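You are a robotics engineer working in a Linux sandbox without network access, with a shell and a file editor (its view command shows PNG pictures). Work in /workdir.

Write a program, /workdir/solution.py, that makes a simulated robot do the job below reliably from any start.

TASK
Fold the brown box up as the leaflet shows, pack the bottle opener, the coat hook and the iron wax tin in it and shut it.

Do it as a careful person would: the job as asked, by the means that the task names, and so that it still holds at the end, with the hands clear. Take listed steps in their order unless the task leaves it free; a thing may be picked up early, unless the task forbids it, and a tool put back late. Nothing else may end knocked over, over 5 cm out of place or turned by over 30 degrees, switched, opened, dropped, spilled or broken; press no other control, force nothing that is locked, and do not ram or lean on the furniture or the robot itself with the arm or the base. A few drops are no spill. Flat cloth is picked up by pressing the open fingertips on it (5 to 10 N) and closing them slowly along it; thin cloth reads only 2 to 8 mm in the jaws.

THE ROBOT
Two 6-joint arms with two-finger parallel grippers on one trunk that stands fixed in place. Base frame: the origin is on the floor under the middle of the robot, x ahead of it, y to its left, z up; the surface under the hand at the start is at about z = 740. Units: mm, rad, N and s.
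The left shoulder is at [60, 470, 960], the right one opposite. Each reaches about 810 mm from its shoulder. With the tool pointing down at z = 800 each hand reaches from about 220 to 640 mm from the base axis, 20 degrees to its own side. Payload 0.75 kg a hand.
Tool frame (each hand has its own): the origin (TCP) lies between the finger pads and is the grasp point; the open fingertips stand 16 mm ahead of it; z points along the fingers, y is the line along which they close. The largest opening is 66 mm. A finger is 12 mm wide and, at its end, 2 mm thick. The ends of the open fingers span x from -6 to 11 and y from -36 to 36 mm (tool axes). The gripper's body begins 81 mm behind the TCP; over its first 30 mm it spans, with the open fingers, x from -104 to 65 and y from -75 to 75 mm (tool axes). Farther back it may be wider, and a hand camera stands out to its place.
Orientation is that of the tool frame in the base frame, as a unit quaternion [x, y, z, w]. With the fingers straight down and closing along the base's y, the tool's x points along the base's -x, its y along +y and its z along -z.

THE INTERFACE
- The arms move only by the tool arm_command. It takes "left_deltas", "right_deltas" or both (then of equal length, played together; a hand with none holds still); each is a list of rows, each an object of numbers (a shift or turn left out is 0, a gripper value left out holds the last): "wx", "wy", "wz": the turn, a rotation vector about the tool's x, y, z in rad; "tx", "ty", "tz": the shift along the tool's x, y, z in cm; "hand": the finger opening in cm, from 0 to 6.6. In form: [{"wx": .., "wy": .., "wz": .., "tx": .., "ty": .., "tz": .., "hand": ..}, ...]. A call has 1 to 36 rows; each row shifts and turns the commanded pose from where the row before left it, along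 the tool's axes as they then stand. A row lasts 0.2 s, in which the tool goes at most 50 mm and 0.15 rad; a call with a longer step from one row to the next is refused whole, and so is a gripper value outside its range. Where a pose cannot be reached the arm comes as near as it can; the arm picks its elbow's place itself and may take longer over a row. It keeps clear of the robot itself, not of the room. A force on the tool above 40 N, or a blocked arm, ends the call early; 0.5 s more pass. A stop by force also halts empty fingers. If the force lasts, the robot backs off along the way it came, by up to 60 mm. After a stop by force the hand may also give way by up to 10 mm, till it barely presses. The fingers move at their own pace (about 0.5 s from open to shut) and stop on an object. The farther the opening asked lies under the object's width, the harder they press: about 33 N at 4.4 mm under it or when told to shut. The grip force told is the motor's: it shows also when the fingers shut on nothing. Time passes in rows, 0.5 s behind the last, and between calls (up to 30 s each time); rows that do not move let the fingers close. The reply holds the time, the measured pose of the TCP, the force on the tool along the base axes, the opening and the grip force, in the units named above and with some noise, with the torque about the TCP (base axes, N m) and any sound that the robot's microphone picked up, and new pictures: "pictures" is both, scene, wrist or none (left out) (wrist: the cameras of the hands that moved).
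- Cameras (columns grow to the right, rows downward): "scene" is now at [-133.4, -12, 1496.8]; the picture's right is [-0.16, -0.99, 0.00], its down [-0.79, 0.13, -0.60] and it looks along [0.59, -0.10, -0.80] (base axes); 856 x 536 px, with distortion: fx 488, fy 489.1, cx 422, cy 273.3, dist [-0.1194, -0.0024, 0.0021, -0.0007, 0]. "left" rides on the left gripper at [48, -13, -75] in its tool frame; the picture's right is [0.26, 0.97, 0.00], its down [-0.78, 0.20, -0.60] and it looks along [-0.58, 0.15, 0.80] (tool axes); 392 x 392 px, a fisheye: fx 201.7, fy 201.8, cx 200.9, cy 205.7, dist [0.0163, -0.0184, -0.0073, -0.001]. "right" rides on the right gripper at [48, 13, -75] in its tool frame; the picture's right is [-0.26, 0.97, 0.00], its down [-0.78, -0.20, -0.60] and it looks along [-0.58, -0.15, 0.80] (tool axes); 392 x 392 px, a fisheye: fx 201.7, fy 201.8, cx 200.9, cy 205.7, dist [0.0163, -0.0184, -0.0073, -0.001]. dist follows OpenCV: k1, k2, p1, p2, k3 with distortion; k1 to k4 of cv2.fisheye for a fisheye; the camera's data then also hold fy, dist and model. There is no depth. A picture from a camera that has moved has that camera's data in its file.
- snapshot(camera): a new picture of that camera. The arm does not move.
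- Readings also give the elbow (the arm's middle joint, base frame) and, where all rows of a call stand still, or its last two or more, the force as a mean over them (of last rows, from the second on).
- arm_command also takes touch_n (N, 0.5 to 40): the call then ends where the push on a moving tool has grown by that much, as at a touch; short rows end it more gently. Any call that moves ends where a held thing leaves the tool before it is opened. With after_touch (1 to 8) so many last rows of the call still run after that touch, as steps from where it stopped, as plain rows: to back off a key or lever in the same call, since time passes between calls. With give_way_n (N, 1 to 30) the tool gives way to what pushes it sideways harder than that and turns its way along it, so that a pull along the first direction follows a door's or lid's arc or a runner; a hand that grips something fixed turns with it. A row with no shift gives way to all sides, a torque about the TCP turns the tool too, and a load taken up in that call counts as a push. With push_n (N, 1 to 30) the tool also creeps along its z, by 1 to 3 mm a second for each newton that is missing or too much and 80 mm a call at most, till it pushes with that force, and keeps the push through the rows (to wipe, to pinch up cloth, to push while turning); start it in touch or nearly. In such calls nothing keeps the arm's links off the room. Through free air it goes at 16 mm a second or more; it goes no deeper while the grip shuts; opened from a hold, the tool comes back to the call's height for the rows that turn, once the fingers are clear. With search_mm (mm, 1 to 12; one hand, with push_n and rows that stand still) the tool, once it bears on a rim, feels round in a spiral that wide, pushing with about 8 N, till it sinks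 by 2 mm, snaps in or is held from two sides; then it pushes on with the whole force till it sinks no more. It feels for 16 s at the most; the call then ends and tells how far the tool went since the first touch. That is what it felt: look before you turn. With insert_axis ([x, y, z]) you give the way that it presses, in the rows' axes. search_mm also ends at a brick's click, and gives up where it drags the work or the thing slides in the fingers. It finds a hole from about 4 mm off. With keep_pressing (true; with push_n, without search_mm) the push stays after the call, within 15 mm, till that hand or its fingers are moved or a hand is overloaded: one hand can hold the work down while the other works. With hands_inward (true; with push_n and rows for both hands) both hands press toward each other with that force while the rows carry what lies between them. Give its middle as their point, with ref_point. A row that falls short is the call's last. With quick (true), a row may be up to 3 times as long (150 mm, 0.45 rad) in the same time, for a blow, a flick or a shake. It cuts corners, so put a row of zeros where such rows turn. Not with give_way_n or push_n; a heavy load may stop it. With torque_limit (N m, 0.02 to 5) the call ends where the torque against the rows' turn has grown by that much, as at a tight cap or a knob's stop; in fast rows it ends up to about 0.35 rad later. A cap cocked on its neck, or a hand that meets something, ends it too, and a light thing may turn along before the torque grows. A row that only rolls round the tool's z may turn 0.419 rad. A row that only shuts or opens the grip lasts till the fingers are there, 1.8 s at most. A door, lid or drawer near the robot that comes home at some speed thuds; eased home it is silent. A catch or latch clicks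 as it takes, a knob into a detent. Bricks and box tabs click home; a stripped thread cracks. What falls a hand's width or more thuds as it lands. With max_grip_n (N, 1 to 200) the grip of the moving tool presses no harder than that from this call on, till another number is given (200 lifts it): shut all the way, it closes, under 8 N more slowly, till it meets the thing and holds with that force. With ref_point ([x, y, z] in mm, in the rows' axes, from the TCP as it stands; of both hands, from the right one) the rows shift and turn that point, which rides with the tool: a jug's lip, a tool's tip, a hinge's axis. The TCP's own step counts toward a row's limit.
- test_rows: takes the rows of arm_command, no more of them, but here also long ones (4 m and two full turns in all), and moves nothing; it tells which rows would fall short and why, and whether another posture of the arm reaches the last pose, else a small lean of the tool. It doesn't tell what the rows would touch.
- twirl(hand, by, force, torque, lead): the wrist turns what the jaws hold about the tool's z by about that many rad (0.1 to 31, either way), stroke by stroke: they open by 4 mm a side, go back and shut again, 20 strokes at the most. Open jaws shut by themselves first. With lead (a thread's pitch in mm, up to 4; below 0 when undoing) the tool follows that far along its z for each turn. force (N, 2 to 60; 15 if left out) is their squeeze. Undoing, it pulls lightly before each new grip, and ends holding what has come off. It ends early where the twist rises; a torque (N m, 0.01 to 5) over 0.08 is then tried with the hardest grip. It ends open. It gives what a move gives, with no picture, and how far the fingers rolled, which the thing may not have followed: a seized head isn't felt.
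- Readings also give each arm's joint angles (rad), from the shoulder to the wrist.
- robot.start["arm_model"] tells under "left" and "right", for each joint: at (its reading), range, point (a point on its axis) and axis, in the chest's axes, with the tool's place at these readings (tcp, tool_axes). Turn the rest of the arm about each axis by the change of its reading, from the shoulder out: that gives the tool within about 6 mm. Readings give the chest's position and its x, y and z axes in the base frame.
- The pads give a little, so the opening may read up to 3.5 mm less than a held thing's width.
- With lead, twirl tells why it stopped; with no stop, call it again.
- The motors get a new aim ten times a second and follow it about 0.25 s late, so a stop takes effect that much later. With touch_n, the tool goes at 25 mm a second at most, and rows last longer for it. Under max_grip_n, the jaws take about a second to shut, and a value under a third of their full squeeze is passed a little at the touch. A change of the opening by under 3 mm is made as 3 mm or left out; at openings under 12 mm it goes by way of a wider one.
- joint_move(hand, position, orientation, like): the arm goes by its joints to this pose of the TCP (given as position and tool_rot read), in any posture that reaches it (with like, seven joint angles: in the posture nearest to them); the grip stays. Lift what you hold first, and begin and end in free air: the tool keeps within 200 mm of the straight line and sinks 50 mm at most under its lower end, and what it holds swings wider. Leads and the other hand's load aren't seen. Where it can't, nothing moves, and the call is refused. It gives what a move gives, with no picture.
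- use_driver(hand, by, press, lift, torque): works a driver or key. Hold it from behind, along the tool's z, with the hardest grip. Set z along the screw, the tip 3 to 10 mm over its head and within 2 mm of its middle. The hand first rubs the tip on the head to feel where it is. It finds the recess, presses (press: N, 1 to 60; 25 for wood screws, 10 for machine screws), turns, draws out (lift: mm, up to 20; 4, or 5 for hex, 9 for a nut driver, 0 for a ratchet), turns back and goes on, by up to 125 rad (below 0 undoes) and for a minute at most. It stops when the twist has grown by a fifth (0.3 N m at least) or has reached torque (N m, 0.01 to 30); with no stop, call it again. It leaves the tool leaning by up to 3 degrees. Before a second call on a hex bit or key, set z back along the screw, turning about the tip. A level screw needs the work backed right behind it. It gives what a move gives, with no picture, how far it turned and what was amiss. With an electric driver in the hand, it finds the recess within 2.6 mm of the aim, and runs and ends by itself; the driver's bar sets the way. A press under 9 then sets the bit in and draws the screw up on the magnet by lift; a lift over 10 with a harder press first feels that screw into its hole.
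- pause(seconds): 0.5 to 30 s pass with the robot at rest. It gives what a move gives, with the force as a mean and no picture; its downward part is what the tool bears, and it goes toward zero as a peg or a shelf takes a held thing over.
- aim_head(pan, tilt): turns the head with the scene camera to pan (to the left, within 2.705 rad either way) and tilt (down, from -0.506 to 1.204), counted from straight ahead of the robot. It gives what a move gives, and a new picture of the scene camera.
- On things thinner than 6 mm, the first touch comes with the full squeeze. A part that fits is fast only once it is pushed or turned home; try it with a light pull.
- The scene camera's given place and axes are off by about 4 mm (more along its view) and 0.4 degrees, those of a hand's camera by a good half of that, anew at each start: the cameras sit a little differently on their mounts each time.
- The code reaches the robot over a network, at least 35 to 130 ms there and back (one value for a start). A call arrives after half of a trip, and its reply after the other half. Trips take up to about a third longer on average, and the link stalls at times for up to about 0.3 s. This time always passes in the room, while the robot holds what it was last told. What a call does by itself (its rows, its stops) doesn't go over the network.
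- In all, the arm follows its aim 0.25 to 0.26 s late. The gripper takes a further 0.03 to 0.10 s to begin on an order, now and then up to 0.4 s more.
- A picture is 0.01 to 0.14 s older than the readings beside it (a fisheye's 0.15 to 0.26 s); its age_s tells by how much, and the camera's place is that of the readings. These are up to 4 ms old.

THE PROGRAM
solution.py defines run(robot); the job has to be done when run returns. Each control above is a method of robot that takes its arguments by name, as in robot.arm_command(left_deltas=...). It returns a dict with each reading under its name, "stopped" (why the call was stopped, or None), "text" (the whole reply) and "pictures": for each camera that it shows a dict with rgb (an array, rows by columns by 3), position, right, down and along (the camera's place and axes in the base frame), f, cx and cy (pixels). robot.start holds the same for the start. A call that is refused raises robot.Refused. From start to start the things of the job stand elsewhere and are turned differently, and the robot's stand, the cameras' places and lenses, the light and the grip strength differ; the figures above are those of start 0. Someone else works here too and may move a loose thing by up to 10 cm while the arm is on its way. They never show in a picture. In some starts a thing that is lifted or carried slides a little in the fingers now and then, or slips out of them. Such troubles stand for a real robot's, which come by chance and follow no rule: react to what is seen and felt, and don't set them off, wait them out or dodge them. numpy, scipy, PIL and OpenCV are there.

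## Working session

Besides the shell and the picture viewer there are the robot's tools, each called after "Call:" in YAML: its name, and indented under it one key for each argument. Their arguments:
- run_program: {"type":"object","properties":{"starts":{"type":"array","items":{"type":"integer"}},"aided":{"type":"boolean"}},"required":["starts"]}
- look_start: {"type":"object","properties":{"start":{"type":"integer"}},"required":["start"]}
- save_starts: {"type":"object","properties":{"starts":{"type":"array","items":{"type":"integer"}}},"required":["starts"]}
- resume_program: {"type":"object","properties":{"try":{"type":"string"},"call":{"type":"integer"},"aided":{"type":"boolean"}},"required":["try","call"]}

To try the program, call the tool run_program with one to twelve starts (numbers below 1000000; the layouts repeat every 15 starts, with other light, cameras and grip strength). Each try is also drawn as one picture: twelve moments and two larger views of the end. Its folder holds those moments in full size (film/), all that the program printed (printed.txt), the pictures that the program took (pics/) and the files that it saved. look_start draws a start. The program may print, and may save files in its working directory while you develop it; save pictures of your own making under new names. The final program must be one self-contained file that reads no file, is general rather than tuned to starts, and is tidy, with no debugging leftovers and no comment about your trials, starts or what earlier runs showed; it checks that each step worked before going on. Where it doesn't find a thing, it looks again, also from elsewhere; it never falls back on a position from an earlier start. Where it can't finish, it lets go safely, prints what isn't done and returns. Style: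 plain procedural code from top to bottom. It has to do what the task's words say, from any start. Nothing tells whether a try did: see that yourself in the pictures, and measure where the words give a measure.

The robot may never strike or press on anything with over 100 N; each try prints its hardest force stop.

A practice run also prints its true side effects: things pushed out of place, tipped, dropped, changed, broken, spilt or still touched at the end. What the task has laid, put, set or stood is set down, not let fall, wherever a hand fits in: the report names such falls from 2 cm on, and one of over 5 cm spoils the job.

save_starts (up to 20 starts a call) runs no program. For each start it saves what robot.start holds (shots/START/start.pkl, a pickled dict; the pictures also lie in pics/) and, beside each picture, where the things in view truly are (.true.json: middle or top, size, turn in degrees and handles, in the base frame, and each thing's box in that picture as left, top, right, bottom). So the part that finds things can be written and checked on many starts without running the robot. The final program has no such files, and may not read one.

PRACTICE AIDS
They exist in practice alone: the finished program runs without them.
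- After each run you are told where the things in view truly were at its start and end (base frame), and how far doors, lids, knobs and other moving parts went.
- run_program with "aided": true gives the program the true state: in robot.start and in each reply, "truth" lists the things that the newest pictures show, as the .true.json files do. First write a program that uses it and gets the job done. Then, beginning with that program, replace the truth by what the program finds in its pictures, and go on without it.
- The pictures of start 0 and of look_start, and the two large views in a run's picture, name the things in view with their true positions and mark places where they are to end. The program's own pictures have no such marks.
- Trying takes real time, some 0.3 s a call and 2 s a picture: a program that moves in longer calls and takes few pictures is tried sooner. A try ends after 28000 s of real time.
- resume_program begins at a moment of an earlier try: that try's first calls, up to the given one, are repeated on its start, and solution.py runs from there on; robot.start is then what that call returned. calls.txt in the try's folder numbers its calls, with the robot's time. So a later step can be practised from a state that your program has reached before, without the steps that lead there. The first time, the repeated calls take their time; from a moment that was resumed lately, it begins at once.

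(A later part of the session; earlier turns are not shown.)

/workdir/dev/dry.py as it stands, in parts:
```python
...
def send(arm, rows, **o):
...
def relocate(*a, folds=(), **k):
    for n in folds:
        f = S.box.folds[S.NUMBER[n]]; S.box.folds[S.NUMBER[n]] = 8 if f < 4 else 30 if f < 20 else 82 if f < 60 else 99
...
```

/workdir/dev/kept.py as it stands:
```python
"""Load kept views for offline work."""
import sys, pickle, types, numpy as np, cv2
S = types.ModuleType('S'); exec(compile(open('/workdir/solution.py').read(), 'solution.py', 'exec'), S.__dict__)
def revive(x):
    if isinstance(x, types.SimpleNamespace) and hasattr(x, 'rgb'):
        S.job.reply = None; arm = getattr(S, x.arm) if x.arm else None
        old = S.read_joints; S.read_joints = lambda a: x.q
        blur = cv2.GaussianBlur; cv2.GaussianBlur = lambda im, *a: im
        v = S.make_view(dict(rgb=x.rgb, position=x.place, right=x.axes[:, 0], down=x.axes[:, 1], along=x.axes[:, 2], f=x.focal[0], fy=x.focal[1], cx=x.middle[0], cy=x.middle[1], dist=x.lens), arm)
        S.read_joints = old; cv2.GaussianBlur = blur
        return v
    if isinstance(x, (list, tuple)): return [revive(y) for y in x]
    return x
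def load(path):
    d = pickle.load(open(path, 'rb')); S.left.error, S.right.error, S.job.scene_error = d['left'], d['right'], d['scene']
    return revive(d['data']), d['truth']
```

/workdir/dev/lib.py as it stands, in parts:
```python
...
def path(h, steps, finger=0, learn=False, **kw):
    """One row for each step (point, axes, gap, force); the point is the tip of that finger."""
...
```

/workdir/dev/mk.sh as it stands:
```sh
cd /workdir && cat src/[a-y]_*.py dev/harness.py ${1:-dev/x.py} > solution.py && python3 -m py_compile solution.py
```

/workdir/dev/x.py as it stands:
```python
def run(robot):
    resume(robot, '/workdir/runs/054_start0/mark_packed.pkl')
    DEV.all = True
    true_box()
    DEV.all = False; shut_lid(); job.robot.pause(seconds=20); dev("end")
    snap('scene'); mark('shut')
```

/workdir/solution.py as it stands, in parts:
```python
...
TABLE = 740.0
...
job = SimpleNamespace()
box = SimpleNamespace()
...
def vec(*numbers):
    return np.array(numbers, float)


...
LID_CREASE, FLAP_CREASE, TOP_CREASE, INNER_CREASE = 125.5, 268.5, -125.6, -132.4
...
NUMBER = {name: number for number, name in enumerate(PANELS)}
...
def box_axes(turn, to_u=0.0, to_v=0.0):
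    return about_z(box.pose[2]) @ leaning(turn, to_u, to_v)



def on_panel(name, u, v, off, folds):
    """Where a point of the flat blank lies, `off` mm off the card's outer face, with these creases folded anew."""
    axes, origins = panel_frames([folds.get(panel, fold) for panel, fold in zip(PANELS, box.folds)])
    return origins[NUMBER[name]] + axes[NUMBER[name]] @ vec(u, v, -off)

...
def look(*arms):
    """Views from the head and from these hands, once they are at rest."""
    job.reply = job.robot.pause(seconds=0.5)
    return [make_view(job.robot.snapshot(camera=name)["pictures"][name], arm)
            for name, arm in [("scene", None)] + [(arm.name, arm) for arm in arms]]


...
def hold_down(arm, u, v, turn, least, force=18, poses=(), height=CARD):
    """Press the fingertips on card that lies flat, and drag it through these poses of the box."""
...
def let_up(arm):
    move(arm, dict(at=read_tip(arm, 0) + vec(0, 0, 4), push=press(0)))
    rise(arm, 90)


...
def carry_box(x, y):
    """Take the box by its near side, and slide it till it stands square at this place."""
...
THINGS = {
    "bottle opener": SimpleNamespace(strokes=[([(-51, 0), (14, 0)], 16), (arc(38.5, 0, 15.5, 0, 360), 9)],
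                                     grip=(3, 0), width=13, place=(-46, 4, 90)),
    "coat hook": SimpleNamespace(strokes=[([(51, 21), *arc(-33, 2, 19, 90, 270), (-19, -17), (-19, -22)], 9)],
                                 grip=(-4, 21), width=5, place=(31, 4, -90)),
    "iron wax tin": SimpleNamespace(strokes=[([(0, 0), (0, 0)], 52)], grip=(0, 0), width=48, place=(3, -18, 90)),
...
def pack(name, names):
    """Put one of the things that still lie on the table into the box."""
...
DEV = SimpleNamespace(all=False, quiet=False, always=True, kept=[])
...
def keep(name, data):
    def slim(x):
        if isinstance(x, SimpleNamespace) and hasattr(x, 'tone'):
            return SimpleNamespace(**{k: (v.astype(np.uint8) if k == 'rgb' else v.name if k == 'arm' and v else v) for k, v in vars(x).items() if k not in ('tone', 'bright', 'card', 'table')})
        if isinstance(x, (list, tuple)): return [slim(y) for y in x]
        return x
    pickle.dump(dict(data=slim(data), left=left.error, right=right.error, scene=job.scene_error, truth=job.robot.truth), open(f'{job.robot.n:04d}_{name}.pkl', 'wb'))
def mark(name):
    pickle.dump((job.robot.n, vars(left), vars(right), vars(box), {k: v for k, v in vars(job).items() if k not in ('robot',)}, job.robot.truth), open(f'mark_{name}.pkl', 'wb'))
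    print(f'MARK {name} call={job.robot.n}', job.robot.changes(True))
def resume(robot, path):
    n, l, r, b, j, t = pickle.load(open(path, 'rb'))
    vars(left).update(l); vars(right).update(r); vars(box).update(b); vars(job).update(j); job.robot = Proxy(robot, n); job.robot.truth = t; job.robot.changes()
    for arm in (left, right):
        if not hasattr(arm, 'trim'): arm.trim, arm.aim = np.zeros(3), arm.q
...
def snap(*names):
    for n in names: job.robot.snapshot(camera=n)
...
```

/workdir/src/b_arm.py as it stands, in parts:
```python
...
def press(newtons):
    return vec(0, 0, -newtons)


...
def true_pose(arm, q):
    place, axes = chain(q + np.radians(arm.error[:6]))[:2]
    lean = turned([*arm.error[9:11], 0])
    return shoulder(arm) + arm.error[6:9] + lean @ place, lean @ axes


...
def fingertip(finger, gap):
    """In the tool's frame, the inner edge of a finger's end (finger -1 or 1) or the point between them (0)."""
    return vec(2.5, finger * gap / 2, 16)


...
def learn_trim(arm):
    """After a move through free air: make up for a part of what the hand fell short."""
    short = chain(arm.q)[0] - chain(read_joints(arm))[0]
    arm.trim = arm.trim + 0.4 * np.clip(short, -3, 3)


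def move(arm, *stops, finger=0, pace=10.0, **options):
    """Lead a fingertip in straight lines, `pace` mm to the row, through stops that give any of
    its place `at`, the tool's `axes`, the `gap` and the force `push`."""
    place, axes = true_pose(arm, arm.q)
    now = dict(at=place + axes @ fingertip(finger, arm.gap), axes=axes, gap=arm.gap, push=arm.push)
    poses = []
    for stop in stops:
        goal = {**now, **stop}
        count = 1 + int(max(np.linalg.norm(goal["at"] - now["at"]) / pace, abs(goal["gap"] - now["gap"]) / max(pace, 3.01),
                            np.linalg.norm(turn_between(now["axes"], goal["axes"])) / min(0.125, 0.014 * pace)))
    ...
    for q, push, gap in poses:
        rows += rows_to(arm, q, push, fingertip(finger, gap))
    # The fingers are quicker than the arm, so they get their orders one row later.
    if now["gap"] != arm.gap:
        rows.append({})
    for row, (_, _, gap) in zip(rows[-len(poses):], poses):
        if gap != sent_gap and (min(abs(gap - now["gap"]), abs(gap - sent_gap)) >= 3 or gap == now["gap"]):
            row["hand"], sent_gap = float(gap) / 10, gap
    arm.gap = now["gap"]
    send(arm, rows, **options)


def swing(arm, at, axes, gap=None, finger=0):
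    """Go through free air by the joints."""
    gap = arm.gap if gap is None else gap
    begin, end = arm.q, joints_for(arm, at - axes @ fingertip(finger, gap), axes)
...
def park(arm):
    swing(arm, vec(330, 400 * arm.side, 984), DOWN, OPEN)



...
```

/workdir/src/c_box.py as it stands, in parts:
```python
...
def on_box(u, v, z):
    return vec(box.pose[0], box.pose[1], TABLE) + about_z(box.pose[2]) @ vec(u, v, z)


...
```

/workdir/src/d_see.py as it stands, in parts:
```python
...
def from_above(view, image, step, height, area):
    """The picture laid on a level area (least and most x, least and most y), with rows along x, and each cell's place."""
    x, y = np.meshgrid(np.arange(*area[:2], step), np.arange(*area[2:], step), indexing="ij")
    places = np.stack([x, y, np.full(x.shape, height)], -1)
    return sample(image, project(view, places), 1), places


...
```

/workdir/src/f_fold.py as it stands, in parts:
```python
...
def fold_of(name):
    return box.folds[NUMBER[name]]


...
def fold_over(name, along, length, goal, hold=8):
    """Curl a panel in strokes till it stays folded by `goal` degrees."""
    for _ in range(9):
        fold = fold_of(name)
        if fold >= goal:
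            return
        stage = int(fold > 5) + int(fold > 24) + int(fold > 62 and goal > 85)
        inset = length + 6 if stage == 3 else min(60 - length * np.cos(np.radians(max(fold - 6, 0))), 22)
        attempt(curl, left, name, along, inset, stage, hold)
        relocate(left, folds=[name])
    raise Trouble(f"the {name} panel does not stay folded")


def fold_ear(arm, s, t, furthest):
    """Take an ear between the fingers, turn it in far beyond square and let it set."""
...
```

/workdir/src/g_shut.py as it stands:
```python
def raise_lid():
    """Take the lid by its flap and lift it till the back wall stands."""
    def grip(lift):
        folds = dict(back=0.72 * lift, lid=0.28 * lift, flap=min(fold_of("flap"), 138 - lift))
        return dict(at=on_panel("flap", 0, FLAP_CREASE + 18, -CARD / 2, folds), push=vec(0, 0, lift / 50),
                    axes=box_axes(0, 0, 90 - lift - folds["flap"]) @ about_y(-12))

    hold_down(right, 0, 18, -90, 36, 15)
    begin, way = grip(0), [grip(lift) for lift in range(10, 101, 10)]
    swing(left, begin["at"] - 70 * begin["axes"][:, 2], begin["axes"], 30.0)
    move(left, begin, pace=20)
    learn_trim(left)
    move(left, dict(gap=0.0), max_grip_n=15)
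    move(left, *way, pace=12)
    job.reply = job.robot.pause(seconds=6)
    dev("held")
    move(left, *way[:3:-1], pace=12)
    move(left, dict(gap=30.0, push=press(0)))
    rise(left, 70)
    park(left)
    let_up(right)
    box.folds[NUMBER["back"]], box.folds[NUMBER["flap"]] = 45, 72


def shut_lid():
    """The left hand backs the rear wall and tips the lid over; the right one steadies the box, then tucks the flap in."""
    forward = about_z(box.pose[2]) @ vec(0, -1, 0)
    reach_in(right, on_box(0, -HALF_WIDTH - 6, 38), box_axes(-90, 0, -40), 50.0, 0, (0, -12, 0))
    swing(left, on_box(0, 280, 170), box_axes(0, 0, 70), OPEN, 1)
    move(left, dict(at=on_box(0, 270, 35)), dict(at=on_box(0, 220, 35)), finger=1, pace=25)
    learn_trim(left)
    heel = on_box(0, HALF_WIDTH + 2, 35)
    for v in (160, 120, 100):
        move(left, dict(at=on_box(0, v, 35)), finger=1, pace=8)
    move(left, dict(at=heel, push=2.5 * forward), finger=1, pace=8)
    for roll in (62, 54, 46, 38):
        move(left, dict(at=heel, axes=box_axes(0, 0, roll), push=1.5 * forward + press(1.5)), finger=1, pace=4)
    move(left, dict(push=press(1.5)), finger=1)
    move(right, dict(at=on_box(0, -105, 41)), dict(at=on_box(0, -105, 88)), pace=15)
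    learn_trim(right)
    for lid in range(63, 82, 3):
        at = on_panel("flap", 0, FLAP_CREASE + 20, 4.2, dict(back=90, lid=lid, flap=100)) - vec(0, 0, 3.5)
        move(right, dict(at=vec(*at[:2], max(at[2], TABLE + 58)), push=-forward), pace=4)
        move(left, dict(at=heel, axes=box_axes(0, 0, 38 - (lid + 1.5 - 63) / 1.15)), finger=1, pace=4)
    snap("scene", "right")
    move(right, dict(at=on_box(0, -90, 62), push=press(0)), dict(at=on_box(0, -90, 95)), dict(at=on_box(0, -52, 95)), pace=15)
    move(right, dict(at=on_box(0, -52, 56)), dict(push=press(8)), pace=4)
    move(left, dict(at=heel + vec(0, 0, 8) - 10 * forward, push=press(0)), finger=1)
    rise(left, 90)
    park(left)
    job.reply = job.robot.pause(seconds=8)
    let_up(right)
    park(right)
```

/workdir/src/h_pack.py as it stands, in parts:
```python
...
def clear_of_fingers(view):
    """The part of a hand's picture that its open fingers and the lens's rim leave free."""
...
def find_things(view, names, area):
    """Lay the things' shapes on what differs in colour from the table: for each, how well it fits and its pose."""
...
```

```bash
cd /workdir && python3 - <<'EOF'
s=open('src/g_shut.py').read()
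s=s.replace('''    move(right, dict(at=on_box(0, -105, 41)), dict(at=on_box(0, -105, 88)), pace=15)
    learn_trim(right)
''','''    move(right, dict(at=on_box(0, -112, 41)), dict(at=on_box(0, -112, 115)), dict(at=on_box(0, -86, 113)), pace=15)
    learn_trim(right)
''')
open('src/g_shut.py','w').write(s)
EOF
sed -i 's/054_start0.mark_packed/055_start0\/mark_shut/' dev/x.py; sh dev/mk.sh && python3 dev/dry.py | grep other
```

```text
(no output)
```

Call:
resume_program:
  try: "055_start0"
  call: 851
  aided: true

```text
start 0: the program ran to its end; ended at 1612 s after 42 calls; force stops 0; side effects: none; picture: runs/057_start0/film.png
truly, at the start (base frame, mm): brown box middle [433.0, 10.0, 741.0], turned -1.0 degrees; bottle opener middle [263.0, -197.0, 748.0], turned 95.0 degrees; brown box inside top [433.0, 11.0, 743.0], turned -1.0 degrees; coat hook middle [492.0, -203.0, 749.0], turned 150.0 degrees; iron wax tin middle [345.0, -226.0, 749.0], turned 75.0 degrees; brown box left side middle [317.0, 11.0, 741.0], turned to 0.0 degrees (shut 90.0, open 0.0); brown box left front ear middle [316.0, -92.0, 741.0], turned to -0.0 degrees (shut 90.0, open 0.0); brown box left back ear middle [318.0, 111.0, 741.0], turned to 0.0 degrees (shut 90.0, open 0.0); brown box front wall middle [432.0, -92.0, 741.0], turned to -0.0 degrees (shut 90.0, open 0.0); brown box back wall middle [434.0, 111.0, 741.0], turned to -0.0 degrees (shut 90.0, open 0.0); brown box wall top middle [431.0, -120.0, 741.0], turned to -0.0 degrees (shut 90.0, open 0.0); brown box inner wall middle [431.0, -147.0, 741.0], turned to -0.0 degrees (shut 90.0, open 0.0); brown box right side middle [549.0, 8.0, 741.0], turned to 0.0 degrees (shut 90.0, open 0.0);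 brown box left lid wing middle [329.0, 211.0, 741.0], turned to 0.0 degrees (shut 90.0, open 0.0); brown box right front ear middle [548.0, -94.0, 741.0], turned to -0.0 degrees (shut 90.0, open 0.0); brown box lid middle [435.0, 207.0, 741.0], turned to 0.0 degrees (shut 90.0, open 0.0)
truly, at the end (base frame, mm): brown box middle [350.0, 25.0, 741.0], turned 0.0 degrees; bottle opener middle [302.0, 25.0, 751.0], turned 90.0 degrees; brown box inside top [350.0, 26.0, 743.0], turned 0.0 degrees; coat hook middle [377.0, 28.0, 752.0], turned -89.0 degrees; iron wax tin middle [350.0, 5.0, 752.0], turned 166.0 degrees; brown box lid flap middle [350.0, 126.0, 923.0], turned to 85.4 degrees (shut 90.0, open 0.0); brown box lid middle [350.0, 141.0, 848.0], turned to 39.5 degrees (shut 90.0, open 0.0); brown box left lid wing middle [263.0, 122.0, 853.0], turned to 91.1 degrees (shut 90.0, open 0.0); brown box right lid wing middle [434.0, 123.0, 853.0], turned to 99.9 degrees (shut 90.0, open 0.0); brown box back wall middle [350.0, 118.0, 759.0], turned to 46.1 degrees (shut 90.0, open 0.0); brown box left back ear middle [286.0, 98.0, 766.0], turned to 89.8 degrees (shut 90.0, open 0.0); brown box right back ear middle [414.0, 98.0, 766.0], turned to 89.1 degrees (shut 90.0, open 0.0); brown box wall top middle [350.0, -49.0, 790.0], turned to 95.0 degrees (shut 90.0, open 0.0); scrap tray middle [377.0, -730.0, 752.0], turned -90.0 degrees; brown box front wall middle [350.0, -52.0, 766.0], turned to 89.4 degrees (shut 90.0, open 0.0); brown box inner wall middle [350.0, -45.0, 766.0], turned to 84.1 degrees (shut 90.0, open 0.0)
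truly, parts that move: brown box left side turns from 90 (shut) to 0 (open) degrees: 0 at the start, 0 to 89.8 on the way, 89.8 at the end; brown box left front ear turns from 90 (shut) to 0 (open) degrees: -0 at the start, -0 to -0 on the way, -0 at the end; brown box left back ear turns from 90 (shut) to 0 (open) degrees: 0 at the start, 0 to 92.1 on the way, 89.8 at the end; brown box front wall turns from 90 (shut) to 0 (open) degrees: -0 at the start, -0 to 89.5 on the way, 89.4 at the end; brown box back wall turns from 90 (shut) to 0 (open) degrees: -0 at the start, -0 to 90.6 on the way, 46.1 at the end; brown box wall top turns from 90 (shut) to 0 (open) degrees: -0 at the start, -0 to 95 on the way, 95 at the end; brown box inner wall turns from 90 (shut) to 0 (open) degrees: -0 at the start, -0 to 96.5 on the way, 84.1 at the end; brown box right side turns from 90 (shut) to 0 (open) degrees: 0 at the start, 0 to 89.8 on the way, 89.8 at the end
 858l [0 109 66] e[1 -0 0] F3 g66.1/0 back=57.2
 859l [-0 89 66] e[1 1 2] F4 g66.1/0 back=65.6 lid=46.2
 860l [0 67 66] e[-0 -1 2] F3 g66.1/0 box=346,30,0/0/0 back=90.0 lid=44.0
 861l [0 63 64] e[-1 1 -2] F-4 g66.1/0 back=86.9
 862l [-0 59 62] e[-1 -0 -1] F-3 g66.1/0 back=89.0 lid=48.6
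 863l [0 56 59] e[-1 -1 0] F-2 g66.1/0 back=90.4 nbe=90.0 lid=55.0 fbe=89.9
 864l [-0 53 55] e[-0 -1 0] F-2 g65.8/0 lid=64.1
 865l [-0 53 55] e[0 -1 1] F-2 g66.1/0 box=347,30,0/0/0
 867r [-0 -62 94] e[0 -0 1] F3 g50.1/0 flap=95.7
 868l [-0 52 55] e[1 0 1] F-2 g66.1/0 back=88.2 lid=68.0 flap=93.4
 869r [0 -64 87] e[-0 2 2] F2 g50.1/0 flap=95.0
 870l [-0 51 53] e[2 1 -0] F3 g66.1/0 back=87.4 lid=72.3 flap=90.9
 871r [0 -66 80] e[1 1 1] F2 g50.1/0 lid=73.6 flap=89.3
 872l [0 50 52] e[2 2 -0] F3 g66.1/0 lid=75.2
 873r [0 -68 72] e[1 1 1] F3 g50.1/0 flap=90.3
 874l [-0 50 51] e[2 2 2] F5 g66.1/0 flap=91.4
 875r [-0 -69 64] e[3 -1 0] F3 g50.1/0 back=88.3
 876l [-0 49 50] e[2 1 4] F13 g65.8/0 back=90.6 lid=72.4 flap=94.6
 877r [-0 -70 58] e[3 -2 -1] F3 g50.1/0 box=347,29,0/0/0
 878l [-0 48 48] e[3 2 7] F14 g65.5/0 box=348,29,0/0/0 inner=95.8 top=83.3
 879r [-0 -70 58] e[3 -4 -2] F0 g50.1/0 box=348,28,0/0/0
 880l [-0 48 47] e[4 1 10] F17 g65.5/0 box=349,28,0/0/0 inner=94.3 nbe=91.8 fbe=91.8 top=84.8
 883r [-0 -52 95] e[-0 -0 -0] F2 g50.1/0 box=350,26,0/0/0 inner=93.6 flap=95.5 top=85.5
 884r [-0 -52 56] e[-1 17 30] F27 g49.8/0 box=350,25,0/0/0 inner=85.8 lid=73.4 top=93.6
 885l [-0 58 55] e[1 -1 0] F-2 g66.1/0 inner=84.4 top=94.9
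 886l [-0 90 139] e[2 -0 1] F-1 g66.1/0 near=89.7 far=89.7
 889r [-1 -34 90] e[1 -1 0] F-3 g50.1/0 lid=72.3 flap=87.4
 890r [-1 -91 159] e[1 0 -0] F-1 g50.1/0 nbe=89.8 lid=39.5 flap=85.4
 891r [-21 -429 244] e[1 -1 -1] F0 g66.1/0 back=46.1 fbe=89.1
#892 end 
MARK shut call=893 box=350,25,0/0/0 back=46.1 front=89.4 inner=84.1 nbe=89.8 nfe=89.6 nw=91.1 near=89.8 lid=39.5 flap=85.4 fbe=89.1 ffe=89.6 fw=99.9 far=89.8 top=95.0
```

```bash
cd /workdir && grep -n "flap\|seen\|level" runs/049_start0/printed.txt | head -40; echo; sed -n '/^def run/,$p' runs/045_start0/solution.py; sed -n '/^def run/,$p' runs/052_start0/solution.py; sed -n '/^def run/,$p' runs/051_start0/solution.py;  grep "flap=" runs/052_start0/printed.txt | tail
```

```text
1:#467 seen 438 [366.8  96.6   0.4] 
5:#476 seen 274 [384.3  31.9   0.4] 
8:#485 level -3.0 0.25253565761420305 
9: 488l [0 277 8] e[-1 1 -1] F21 g58.0/5 box=382,32,1/0/0 flap=17.7
10: 489l [-0 275 13] e[-1 0 -1] F23 g56.3/9 box=384,31,1/1/0 flap=31.6
11: 490l [-0 272 17] e[-1 -0 -2] F27 g54.0/6 box=386,31,1/1/0 flap=44.8
12: 491l [-0 267 22] e[-1 -1 -2] F29 g49.8/7 flap=63.3
13: 493l [0 278 23] e[0 0 -1] F-4 g65.5/0 box=386,30,1/1/0 flap=31.8
14:#497 seen 294 [386.3  30.    1. ] flap:27.8 
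17: 504l [-0 272 13] e[1 -5 -3] F15 g40.9/1 flap=76.0
18: 505l [-0 261 17] e[1 -1 -2] F30 g37.5/0 box=386,31,0/1/0 flap=96.3
19: 506l [-0 257 13] e[1 -0 -1] F30 g26.6/0 flap=113.1
20: 507l [-0 253 9] e[1 -0 -1] F30 g15.7/0 flap=132.1
21: 508l [-0 249 6] e[1 1 0] F31 g9.0/20 box=386,30,1/1/0 flap=153.1
22: 510l [-0 277 23] e[-1 1 -0] F-4 g66.1/0 box=385,29,0/2/0 flap=85.2
23:#514 seen 287 [385.5  29.    1.3] flap:87.1 
24:MARK flap call=514 box=385,29,0/2/0 front=89.5 inner=97.2 nbe=67.4 nfe=89.6 near=89.7 flap=85.2 fbe=66.3 ffe=89.6 far=89.7 top=81.9
26:#521 level -2.5 0.4449474240514064 
31:#532 seen 419 [389.2  29.    1.4] near wing:8.4 
36:#546 seen 425 [390.4  29.2   1. ] near wing:39.1 
47:#562 seen 448 [401.3  21.5  -5.7] near wing:61.8 
55:#579 seen 482 [405.5  22.7  -5.2] near wing:92.4 
56:MARK nw call=579 box=403,22,1/-5/0 front=89.5 inner=97.0 nbe=67.3 nfe=89.6 nw=91.5 near=89.6 flap=85.0 fbe=66.2 ffe=89.6 far=89.6 top=82.1
60:#588 seen 261 [363.7  17.8  -0. ] 
62:#594 level -3.0 0.2974597823961176 
67:#604 seen 395 [363.4  17.5   0.5] far wing:8.8 
72:#618 seen 389 [364.5  18.6   1.7] far wing:45.3 
79:#635 seen 368 [359.9  18.1   3.5] far wing:82.9 
82:#647 seen 375 [356.6  17.6   3.6] far wing:102.0 
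83:MARK wings call=647 box=356,17,0/4/0 front=89.5 inner=96.8 nbe=67.2 nfe=89.6 nw=91.3 near=89.5 flap=84.9 fbe=66.2 ffe=89.6 fw=100.2 far=89.5 top=82.3

def run(robot):
    resume(robot, '/workdir/runs/020_start0/mark_placed.pkl')
    slide_box(left, (392, 190)); relocate(left)
    fold_over('near', 10, 48.5, 74)
    carry_box(365, 215); relocate(left)
    fold_over('far', 10, 48.5, 74); carry_box(372, 115); relocate(left); mark('sides')
    hold_down(right, -45, -168, -90, 30)
    fold_ear(left, 1, -1); fold_ear(left, 1, 1)
    let_up(right); hold_down(right, 45, -168, -90, 30)
    fold_ear(left, -1, -1); fold_ear(left, -1, 1)
    let_up(right); park(right); carry_box(365, 160); relocate(left); mark('ears')
    for k in range(6):
        total = fold_of('top') + fold_of('inner')
        if total > 78: break
        attempt(curl, left, 'inner', 5, 6.8 + min(60 - 52 * np.cos(np.radians(max(total - 8, 0))), 22), int(total > 5) + int(total > 24))
        snap('scene'); true_fold('top', 'inner')
        if hasattr(DEV, 'dry'): box.folds[NUMBER['top']] = box.folds[NUMBER['inner']] = (6, 17, 45)[k]
        relocate(left)
    mark('inner')
    attempt(curl, left, 'front', 5, 9, 0)
    snap('scene'); true_fold('top', 'inner', 'front'); relocate(left); mark('lifted')
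    carry_box(368, 100); relocate(left)
    hold_down(left, 0, 42, 90, 30); mark('held')
    DEV.all = True
    lock_front(right)
    let_up(left); snap('scene', 'left', 'right'); mark('front')
def run(robot):
    resume(robot, '/workdir/runs/049_start0/mark_wings.pkl')
    carry_box(365, 90); relocate(left); park(left)
    hold_down(right, 0, -73, -90, 40, 12, height=52)
    fold_ear(left, 1, 1, 160); fold_ear(left, -1, 1, 160); let_up(right); park(right); relocate(left); park(left); mark('ears')
    raise_lid(); park(right); true_box(); true_fold('back', 'lid', 'flap'); snap('scene'); mark('raised')
    if fold_of('back') < 20: return
    shut_lid(); snap('scene'); mark('shut')
def run(robot):
    resume(robot, '/workdir/runs/049_start0/mark_wings.pkl')
    carry_box(365, 90); relocate(left); park(left)
    raise_lid(); park(right); true_box(); true_fold('back', 'lid', 'flap'); snap('scene'); mark('raised')
    shut_lid(); snap('scene'); mark('shut')
MARK ears call=683 box=363,88,1/0/0 front=89.4 inner=96.6 nbe=90.0 nfe=89.6 nw=91.3 near=88.7 flap=84.9 fbe=89.9 ffe=89.6 fw=100.1 far=88.8 top=82.5
 689l [-0 269 19] e[2 -1 -1] F2 g2.2/18 flap=86.8
 690l [-0 54 201] e[3 3 4] F-0 g2.2/17 back=84.1 lid=10.2 flap=45.1
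 692l [-0 195 152] e[2 0 1] F-3 g2.2/17 back=45.3 lid=1.5 flap=90.2
 693l [-0 195 152] e[1 0 0] F-1 g29.7/0 back=40.4 lid=0.3 flap=85.6
MARK raised call=699 box=362,87,0/0/0 back=39.7 front=89.5 inner=96.6 nbe=89.9 nfe=89.6 nw=91.2 near=88.8 flap=85.6 fbe=89.8 ffe=89.6 fw=100.1 far=88.8 top=82.5
MARK shut call=739 box=318,165,0/-20/0 back=39.6 front=89.4 inner=95.6 nbe=89.8 nfe=89.6 nw=91.1 near=88.9 flap=85.2 fbe=89.7 ffe=89.6 fw=99.9 far=88.9 top=83.5
```

```bash
cd /workdir
python3 - <<'EOF'
s=open('src/b_arm.py').read()
s=s.replace('''def move(arm, *stops, finger=0, pace=10.0, **options):
    """Lead a fingertip in straight lines,''','''def plan(arm, stops, finger, pace):
    """Rows that lead a fingertip in straight lines,''')
s=s.replace('''    arm.gap = now["gap"]
    send(arm, rows, **options)
''','''    arm.gap = now["gap"]
    return rows


def move(arm, *stops, finger=0, pace=10.0, **options):
    send(arm, plan(arm, stops, finger, pace), **options)
''')
open('src/b_arm.py','w').write(s)
s=open('src/f_fold.py').read()
s=s.replace("int(fold > 5) + int(fold > 24) + int(fold > 62 and goal > 85)","int(fold > 5) + int(fold > 24 and goal > 50) + int(fold > 62 and goal > 85)")
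open('src/f_fold.py','w').write(s)
s=open('src/g_shut.py').read()
i=s.index('    move(right, dict(at=on_box(0, -112, 41))'); j=s.index('    snap("scene", "right")')
s=s[:i]+'''    move(right, dict(at=on_box(0, -118, 41)), dict(at=on_box(0, -118, 125)), dict(at=on_box(0, -85, 128)), pace=15)
    learn_trim(right)
    for lid, flap in ((63, 60), (63, 75), (63, 90), (64, 102), (67, 111), (70, 112), (73, 112), (76, 110), (79, 106), (82, 101)):
        folds = dict(back=90, lid=lid, flap=flap)
        at, force = on_panel("flap", 0, FLAP_CREASE + 22, 4.2, folds), 0.075 * (flap - 52)
        inward = (on_panel("flap", 0, FLAP_CREASE + 22, 3.2, folds) - at) * force
        rows = (plan(left, [dict(at=heel, axes=box_axes(0, 0, 38 - (lid - 63) / 1.15), push=press(1.5) + (0.5 + force) * forward)], 1, 4),
                plan(right, [dict(at=vec(*at[:2], max(at[2] - 3.5, TABLE + 58)), push=inward)], 0, 6))
        rows = [each + [{}] * (max(map(len, rows)) - len(each)) for each in rows]
        send(left, rows[0], right_deltas=rows[1])
    move(left, dict(push=press(1.5) + forward), finger=1)
'''+s[j:]
s=s.replace('flap=min(fold_of("flap"), 138 - lift))','flap=min(max(fold_of("flap"), 55), 138 - lift))').replace('''    box.folds[NUMBER["back"]], box.folds[NUMBER["flap"]] = 45, 72''','''    box.folds[NUMBER["back"]] = 40''')
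open('src/g_shut.py','w').write(s)
EOF
cat > dev/x.py <<'EOF'
def run(robot):
    resume(robot, '/workdir/runs/048_start0/mark_front.pkl')
    DEV.quiet = True
    for n, f in dict(front=90, top=82, inner=98, near=90, far=90).items(): box.folds[NUMBER[n]] = f
    for n in ('near front ear', 'far front ear'): box.folds[NUMBER[n]] = 90
    park(right); relocate(left); carry_box(365, 90); relocate(left); park(left)
    hold_down(right, 0, -73, -90, 40, 12, height=52)
    fold_ear(left, 1, 1, 160); fold_ear(left, -1, 1, 160); let_up(right); park(right); relocate(left); mark('ears')
    carry_box(385, 30); relocate(left)
    DEV.quiet = False
    fold_over('flap', 0, 39.2, 40, 1); mark('flap')
    DEV.quiet = True
    fold_over('near wing', 212, 39.8, 89); carry_box(365, 20); relocate(left); fold_over('far wing', 212, 39.8, 89)
    carry_box(365, 90); relocate(left); park(left); mark('wings')
    raise_lid(); park(right); relocate(folds=['back']); mark('raised')
    carry_box(345, 40); relocate(left); park(left)
    if not hasattr(DEV, 'dry'):
        names = list(THINGS)
        while names:
            pack(names[0], names); names.pop(0)
    park(right); relocate(); mark('packed')
    DEV.quiet = False
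    shut_lid(); job.robot.pause(seconds=20); keep('shut', look()); mark('shut')
EOF
sh dev/mk.sh && python3 dev/dry.py | grep -v "shut_lid.*lid="; grep -n "^def run" -A6 runs/049_start0/solution.py
```

```text
left fold_ear:768 d405~other.eye=17
left fold_ear:771 d405~other.eye=18
left raise_lid:825 rail~other.forearm=20
left raise_lid:828 rail~other.forearm=26
left carry_box:666 eye~flap=1
left carry_box:667 eye~near wing=9
left carry_box:669 eye~near wing=9
left carry_box:671 eye~near wing=0 eye~lid=0 wrist~flap=0 rail~near wing=1
left carry_box:672 eye~near wing=9
left carry_box:673 eye~near wing=9
left park:303 eye~flap=4
dry ok 247 calls
873:def run(robot):
874-    resume(robot, '/workdir/runs/048_start0/mark_front.pkl')
875-    for name, fold in {'front': 90, 'top': 82, 'inner': 98, 'near': 90, 'far': 90, 'near front ear': 90, 'far front ear': 90, 'near back ear': 67, 'far back ear': 67}.items():
876-        box.folds[NUMBER[name]] = fold
877-    park(right); relocate(left)
878-    carry_box(385, 30); relocate(left)
879-    fold_over('flap', 0, 39.2, 60, 1); mark('flap')
```

```bash
cd /workdir && sed -i "s/    park(right); relocate(left); carry_box(365, 90)/    for n in ('near back ear', 'far back ear'): box.folds[NUMBER[n]] = 67\n&/" dev/x.py && sh dev/mk.sh
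```

```text
(no output)
```

Call:
resume_program:
  try: "048_start0"
  call: 463
  aided: true

```text
start 0: the program crashed; ended at 1395 s after 294 calls; force stops 1, the hardest at 40 N; side effects: none; picture: runs/058_start0/film.png
truly, at the start (base frame, mm): brown box middle [433.0, 10.0, 741.0], turned -1.0 degrees; bottle opener middle [263.0, -197.0, 748.0], turned 95.0 degrees; brown box inside top [433.0, 11.0, 743.0], turned -1.0 degrees; coat hook middle [492.0, -203.0, 749.0], turned 150.0 degrees; iron wax tin middle [345.0, -226.0, 749.0], turned 75.0 degrees; brown box left side middle [317.0, 11.0, 741.0], turned to 0.0 degrees (shut 90.0, open 0.0); brown box left front ear middle [316.0, -92.0, 741.0], turned to -0.0 degrees (shut 90.0, open 0.0); brown box left back ear middle [318.0, 111.0, 741.0], turned to 0.0 degrees (shut 90.0, open 0.0); brown box front wall middle [432.0, -92.0, 741.0], turned to -0.0 degrees (shut 90.0, open 0.0); brown box back wall middle [434.0, 111.0, 741.0], turned to -0.0 degrees (shut 90.0, open 0.0); brown box wall top middle [431.0, -120.0, 741.0], turned to -0.0 degrees (shut 90.0, open 0.0); brown box inner wall middle [431.0, -147.0, 741.0], turned to -0.0 degrees (shut 90.0, open 0.0); brown box right side middle [549.0, 8.0, 741.0], turned to 0.0 degrees (shut 90.0, open 0.0); brown box left lid wing middle [329.0, 211.0, 741.0], turned to 0.0 degrees (shut 90.0, open 0.0); brown box right front ear middle [548.0, -94.0, 741.0], turned to -0.0 degrees (shut 90.0, open 0.0); brown box lid middle [435.0, 207.0, 741.0], turned to 0.0 degrees (shut 90.0, open 0.0)
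truly, at the end (base frame, mm): brown box middle [342.0, 41.0, 741.0], turned 0.0 degrees; bottle opener middle [263.0, -197.0, 748.0], turned 95.0 degrees; brown box inside top [342.0, 43.0, 743.0], turned 0.0 degrees; coat hook middle [492.0, -203.0, 749.0], turned 150.0 degrees; iron wax tin middle [345.0, -226.0, 749.0], turned 75.0 degrees; brown box left front ear middle [279.0, -33.0, 767.0], turned to 89.6 degrees (shut 90.0, open 0.0); brown box lid flap middle [341.0, 272.0, 880.0], turned to 42.4 degrees (shut 90.0, open 0.0); brown box wall top middle [342.0, -33.0, 791.0], turned to 82.5 degrees (shut 90.0, open 0.0); brown box front wall middle [342.0, -36.0, 766.0], turned to 89.5 degrees (shut 90.0, open 0.0); brown box inner wall middle [342.0, -29.0, 767.0], turned to 96.6 degrees (shut 90.0, open 0.0); brown box left side middle [250.0, 41.0, 766.0], turned to 88.9 degrees (shut 90.0, open 0.0); brown box lid middle [341.0, 213.0, 816.0], turned to -0.2 degrees (shut 90.0, open 0.0); brown box left lid wing middle [254.0, 203.0, 832.0], turned to 90.7 degrees (shut 90.0, open 0.0); brown box right lid wing middle [428.0, 204.0, 832.0], turned to 90.5 degrees (shut 90.0, open 0.0); brown box right side middle [434.0, 41.0, 766.0], turned to 88.8 degrees (shut 90.0, open 0.0); brown box left back ear middle [277.0, 114.0, 766.0], turned to 89.8 degrees (shut 90.0, open 0.0)
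truly, parts that move: brown box left side turns from 90 (shut) to 0 (open) degrees: 0 at the start, 0 to 89.8 on the way, 88.9 at the end; brown box left front ear turns from 90 (shut) to 0 (open) degrees: -0 at the start, -0 to 89.6 on the way, 89.6 at the end; brown box left back ear turns from 90 (shut) to 0 (open) degrees: 0 at the start, 0 to 154.2 on the way, 89.8 at the end; brown box front wall turns from 90 (shut) to 0 (open) degrees: -0 at the start, -0 to 89.5 on the way, 89.5 at the end; brown box back wall turns from 90 (shut) to 0 (open) degrees: -0 at the start, -1.2 to 84.9 on the way, 38.1 at the end; brown box wall top turns from 90 (shut) to 0 (open) degrees: -0 at the start, -0 to 82.5 on the way, 82.5 at the end; brown box inner wall turns from 90 (shut) to 0 (open) degrees: -0 at the start, -0 to 97.3 on the way, 96.6 at the end; brown box right side turns from 90 (shut) to 0 (open) degrees: 0 at the start, 0 to 89.8 on the way, 88.8 at the end
n 499 [397.2  20.3  -5.1] near wing:92.6 box=395,19,1/-5/0 nw=91.1
#630 seen 260 [365.9  18.2  -0.5] box=363,18,0/-1/0
#636 level -3.0 0.6587302416819512 box=363,19,1/-1/0
#642 held box=366,17,1/0/0 fw=11.4
#647 seen 419 [366.   17.7   0.4] far wing:13.2 box=364,17,1/0/0
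#656 held box=361,14,1/3/0 fw=61.7
#661 seen 398 [360.1  15.2   4. ] far wing:34.8 box=358,14,0/4/0 fw=33.1
#671 held box=356,12,1/6/0 fw=80.2
#676 seen 408 [353.2  10.3   8.2] far wing:47.2 box=352,10,1/8/0 fw=45.9
#688 held box=351,9,1/8/0 fw=152.3
#693 seen 389 [350.5  11.1   8.7] far wing:91.5 box=349,10,0/9/0 fw=90.6
#702 seen 324 [365.   87.1  -0.3] box=363,88,1/-1/0
MARK wings call=703 box=363,88,1/-1/0 front=89.5 inner=96.7 nbe=89.8 nfe=89.6 nw=90.8 near=88.9 flap=41.7 fbe=88.5 ffe=89.6 fw=90.6 far=88.8 top=82.4
#711 held box=363,88,0/0/0 back=84.9 lid=10.0 flap=43.4 fbe=89.2
#720 seen 361 [362.9  86.8   0.1] back:39.5 box=362,88,0/0/0 back=39.1 lid=0.2 flap=42.4
MARK raised call=720 box=362,88,0/0/0 back=39.1 front=89.5 inner=96.6 nbe=89.8 nfe=89.6 nw=90.7 near=88.8 flap=42.4 fbe=89.2 ffe=89.6 fw=90.6 far=88.8 top=82.5
#729 seen 185 [343.4  41.9   0.8] box=342,41,0/0/0 back=38.1
#733 found iron 0.90 [ 350.  -226.5  358. ] bott 0.82 [ 264.5 -196.5   94.5] coat 0.72 [ 494.  -201.   150.5] 
#736 close 0.49 [ 168.5 -346.5  264. ] 
#739 found iron 0.86 [ 348.5 -223.5  358. ] bott 0.82 [ 267.5 -198.    96. ] coat 0.38 [387.5 -18.  181. ] 
#742 close 0.43 [ 168.5 -126.    96. ] 
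#745 found iron 0.95 [ 348.5 -225.   358. ] bott 0.52 [428.   10.5  94.5] coat 0.77 [ 494. -201.  149.] 
#748 found iron 0.92 [ 347.  -223.5  358. ] bott 0.87 [ 267.5 -201.    94.5] coat 0.92 [ 491.  -202.5  150.5] 
#751 close 0.43 [ 167.  -351.    91.5] 
#754 found iron 0.82 [ 348.5 -225.   358. ] bott 0.76 [ 267.5 -196.5   94.5] coat 0.46 [ 495.5 -202.5  150.5] 
#757 close 0.44 [ 168.5 -346.5   91. ] 
Traceback (most recent call last):
  File "solution.py", line 1150, in run
    pack(names[0], names); names.pop(0)
    ~~~~^^^^^^^^^^^^^^^^^
  File "solution.py", line 1056, in pack
    pose, others = seek(name, names)
                   ~~~~^^^^^^^^^^^^^
  File "solution.py", line 1017, in seek
    raise Trouble(f"the {name} is not to be seen")
<run_path>.Trouble: the bottle opener is not to be seen
```

```bash
cd /workdir; grep -n "flap=\|MARK\|seen\|close\|found" runs/058_start0/printed.txt | head -50 | cut -c1-200
```

```text
1:#467 seen 440 [366.9  96.6   0.4] 
2:#476 seen 342 [363.6  90.3   0.1] box=362,92,0/0/0
5:#502 seen 504 [363.5  90.3   0.4] box=362,91,1/0/0 back=-0.1 nbe=90.6
6:MARK ears call=502 box=362,91,1/0/0 front=89.5 inner=97.2 nbe=90.6 nfe=89.6 near=88.8 fbe=89.2 ffe=89.6 far=88.8 top=81.9
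7:#511 seen 307 [385.2  32.7   0.4] box=383,32,0/0/0
15:#527 seen 322 [383.6  31.    0.3] flap:-0.9 
19: 536l [0 277 8] e[-0 0 -1] F18 g59.4/7 flap=18.4
20: 537l [0 276 13] e[-1 -7 -4] F15 g41.7/0 box=383,32,1/1/0 flap=8.2
23:#543 seen 308 [382.8  28.9   0.1] flap:6.1 
25: 550l [-0 275 15] e[0 -2 -2] F21 g55.2/6 flap=44.3
26: 551l [-0 267 23] e[0 -2 -3] F25 g47.3/3 box=382,28,1/0/0 flap=75.9
27: 553l [-0 278 24] e[-0 0 0] F-3 g66.1/0 box=382,28,1/1/0 flap=42.2
28:#557 seen 298 [382.9  27.9   0.5] flap:44.5 
29:MARK flap call=557 box=382,28,1/1/0 front=89.5 inner=97.0 nbe=90.2 nfe=89.6 near=88.8 flap=42.2 fbe=88.8 ffe=89.6 far=88.8 top=82.0
32:#575 seen 485 [385.3  27.5   0.4] near wing:8.7 box=383,26,1/0/0
34:#589 seen 459 [386.8  26.8   0.1] near wing:44.4 box=385,26,1/0/0 nw=44.3
37:#604 seen 434 [393.2  19.6  -5.2] near wing:51.5 box=392,19,1/-5/0 nw=53.3
39:#621 seen 499 [397.2  20.3  -5.1] near wing:92.6 box=395,19,1/-5/0 nw=91.1
40:#630 seen 260 [365.9  18.2  -0.5] box=363,18,0/-1/0
43:#647 seen 419 [366.   17.7   0.4] far wing:13.2 box=364,17,1/0/0
45:#661 seen 398 [360.1  15.2   4. ] far wing:34.8 box=358,14,0/4/0 fw=33.1
47:#676 seen 408 [353.2  10.3   8.2] far wing:47.2 box=352,10,1/8/0 fw=45.9
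49:#693 seen 389 [350.5  11.1   8.7] far wing:91.5 box=349,10,0/9/0 fw=90.6
50:#702 seen 324 [365.   87.1  -0.3] box=363,88,1/-1/0
51:MARK wings call=703 box=363,88,1/-1/0 front=89.5 inner=96.7 nbe=89.8 nfe=89.6 nw=90.8 near=88.9 flap=41.7 fbe=88.5 ffe=89.6 fw=90.6 far=88.8 top=82.4
52:#711 held box=363,88,0/0/0 back=84.9 lid=10.0 flap=43.4 fbe=89.2
53:#720 seen 361 [362.9  86.8   0.1] back:39.5 box=362,88,0/0/0 back=39.1 lid=0.2 flap=42.4
54:MARK raised call=720 box=362,88,0/0/0 back=39.1 front=89.5 inner=96.6 nbe=89.8 nfe=89.6 nw=90.7 near=88.8 flap=42.4 fbe=89.2 ffe=89.6 fw=90.6 far=88.8 top=82.5
55:#729 seen 185 [343.4  41.9   0.8] box=342,41,0/0/0 back=38.1
56:#733 found iron 0.90 [ 350.  -226.5  358. ] bott 0.82 [ 264.5 -196.5   94.5] coat 0.72 [ 494.  -201.   150.5] 
57:#736 close 0.49 [ 168.5 -346.5  264. ] 
58:#739 found iron 0.86 [ 348.5 -223.5  358. ] bott 0.82 [ 267.5 -198.    96. ] coat 0.38 [387.5 -18.  181. ] 
59:#742 close 0.43 [ 168.5 -126.    96. ] 
60:#745 found iron 0.95 [ 348.5 -225.   358. ] bott 0.52 [428.   10.5  94.5] coat 0.77 [ 494. -201.  149.] 
61:#748 found iron 0.92 [ 347.  -223.5  358. ] bott 0.87 [ 267.5 -201.    94.5] coat 0.92 [ 491.  -202.5  150.5] 
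62:#751 close 0.43 [ 167.  -351.    91.5] 
63:#754 found iron 0.82 [ 348.5 -225.   358. ] bott 0.76 [ 267.5 -196.5   94.5] coat 0.46 [ 495.5 -202.5  150.5] 
64:#757 close 0.44 [ 168.5 -346.5   91. ] 
77:    raise Trouble(f"the {name} is not to be seen")
78:<run_path>.Trouble: the bottle opener is not to be seen
```

```bash
cd /workdir && cat > /tmp/t.py <<'EOF'
import sys,glob; sys.path.insert(0,'dev')
from kept import *
rows=[]
for f in sorted(glob.glob('runs/054_start0/*close.pkl'))[::2][:3]+sorted(glob.glob('runs/058_start0/*close.pkl'))[:1]:
    v,t=load(f); p,a=S.true_pose(S.right,v.q); c=p+a@S.fingertip(0,0)
    area=(c[0]-150,c[0]+150,c[1]-150,c[1]+150)
    r=S.find_things(v,list(S.THINGS),area); print(f,{k:(round(s,2),p) for k,(s,p) in r.items()})
    im=np.stack([S.from_above(v,v.rgb[...,k],1.5,749,area)[0] for k in range(3)],-1)
    tone=S.from_above(v,v.tone,1.5,749,area)[0]
    cl=S.from_above(v,S.clear_of_fingers(v),1.5,749,area)[0]
    g=lambda x: cv2.resize(np.clip(x if x.ndim==3 else np.dstack([x]*3),0,255).astype(np.uint8),(300,300))
    rows.append(np.vstack([g(v.rgb),g(im*(0.5+0.5*cl[...,None])),g(128+tone*600)]))
cv2.imwrite('/tmp/m.png',np.hstack(rows)[...,::-1])
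EOF
python3 /tmp/t.py
```

```text
runs/054_start0/0715_close.pkl {'iron wax tin': (np.float32(0.51), array([ 264.2, -166.4,  358. ])), 'bottle opener': (np.float32(0.42), array([ 168.2, -122.9,   97.5])), 'coat hook': (np.float32(0.36), array([ 153.2, -122.9,  269. ]))}
runs/054_start0/0730_close.pkl {'iron wax tin': (np.float32(0.54), array([ 264. , -167.5,  358. ])), 'bottle opener': (np.float32(0.42), array([ 168. , -131.5,   96. ])), 'coat hook': (np.float32(0.36), array([ 153. , -131.5,  267. ]))}
runs/054_start0/0762_close.pkl {'iron wax tin': (np.float32(0.36), array([ 519.2, -216.6,  358. ])), 'bottle opener': (np.float32(0.43), array([ 484.7, -213.6,  347. ])), 'coat hook': (np.float32(0.75), array([ 492.2, -200.1,  150.5]))}
runs/058_start0/0736_close.pkl {'iron wax tin': (np.float32(0.51), array([ 264.6, -165.9,  358. ])), 'bottle opener': (np.float32(0.46), array([ 168.6, -342.9,  264. ])), 'coat hook': (np.float32(0.37), array([ 153.6, -122.4,  269. ]))}
```

View /tmp/m.png

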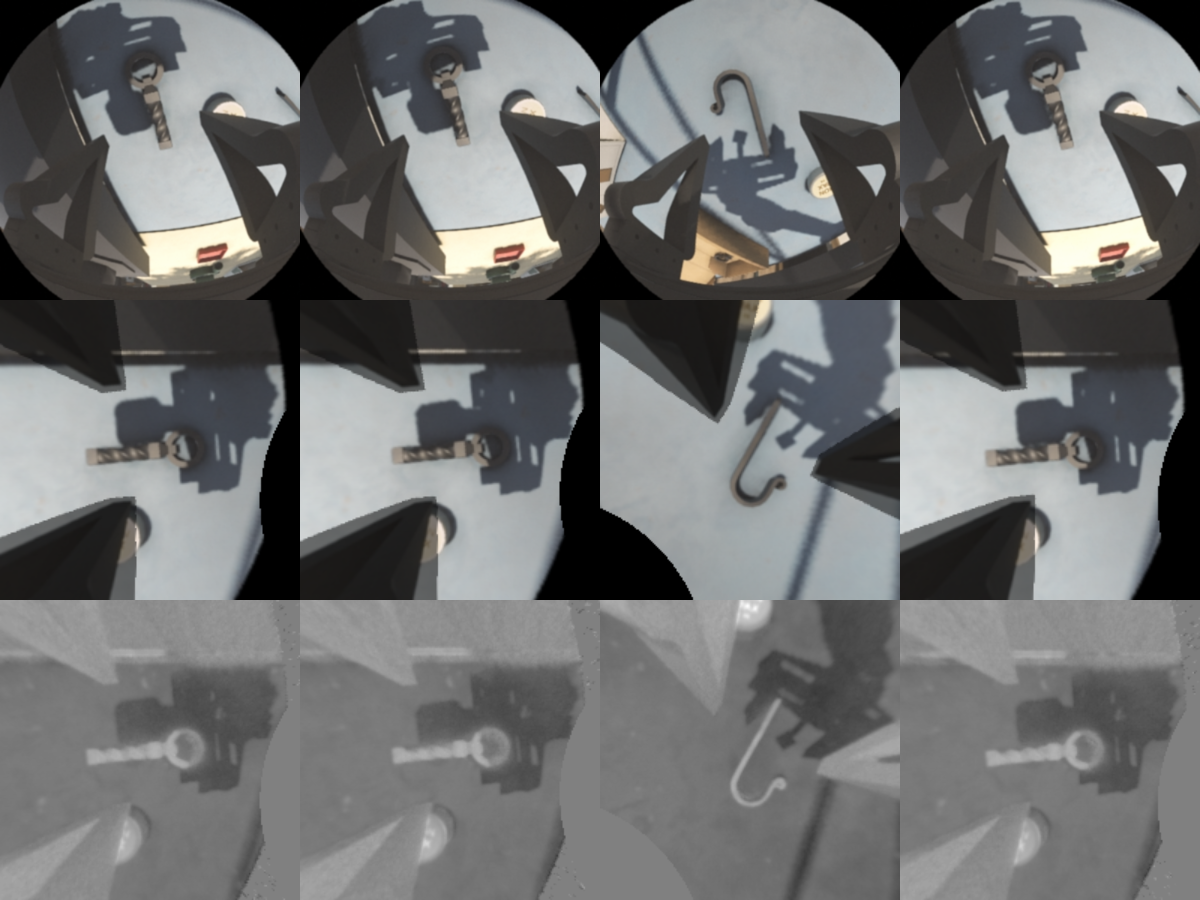

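```bash
cd /workdir && cat > /tmp/t.py <<'EOF'
import sys,glob; sys.path.insert(0,'dev')
from kept import *
rows=[]
for f in sorted(glob.glob('runs/054_start0/*packed.pkl')):
    if 'mark' in f: continue
    (v,sc),t=load(f); c=t['brown box']['centre']
    area=(c[0]-120,c[0]+120,c[1]-120,c[1]+120)
    g=lambda x: cv2.resize(np.clip(x if x.ndim==3 else np.dstack([x]*3),0,255).astype(np.uint8),(300,300))
    top=lambda v: np.stack([S.from_above(v,v.rgb[...,k],1,749,area)[0] for k in range(3)],-1)
    rows.append(np.hstack([g(v.rgb),g(top(v)),g(S.from_above(v,v.tone,1,749,area)[0]*600),g(top(sc))]))
cv2.imwrite('/tmp/m.png',np.vstack(rows)[...,::-1])
EOF
python3 /tmp/t.py
```

```text
(no output)
```

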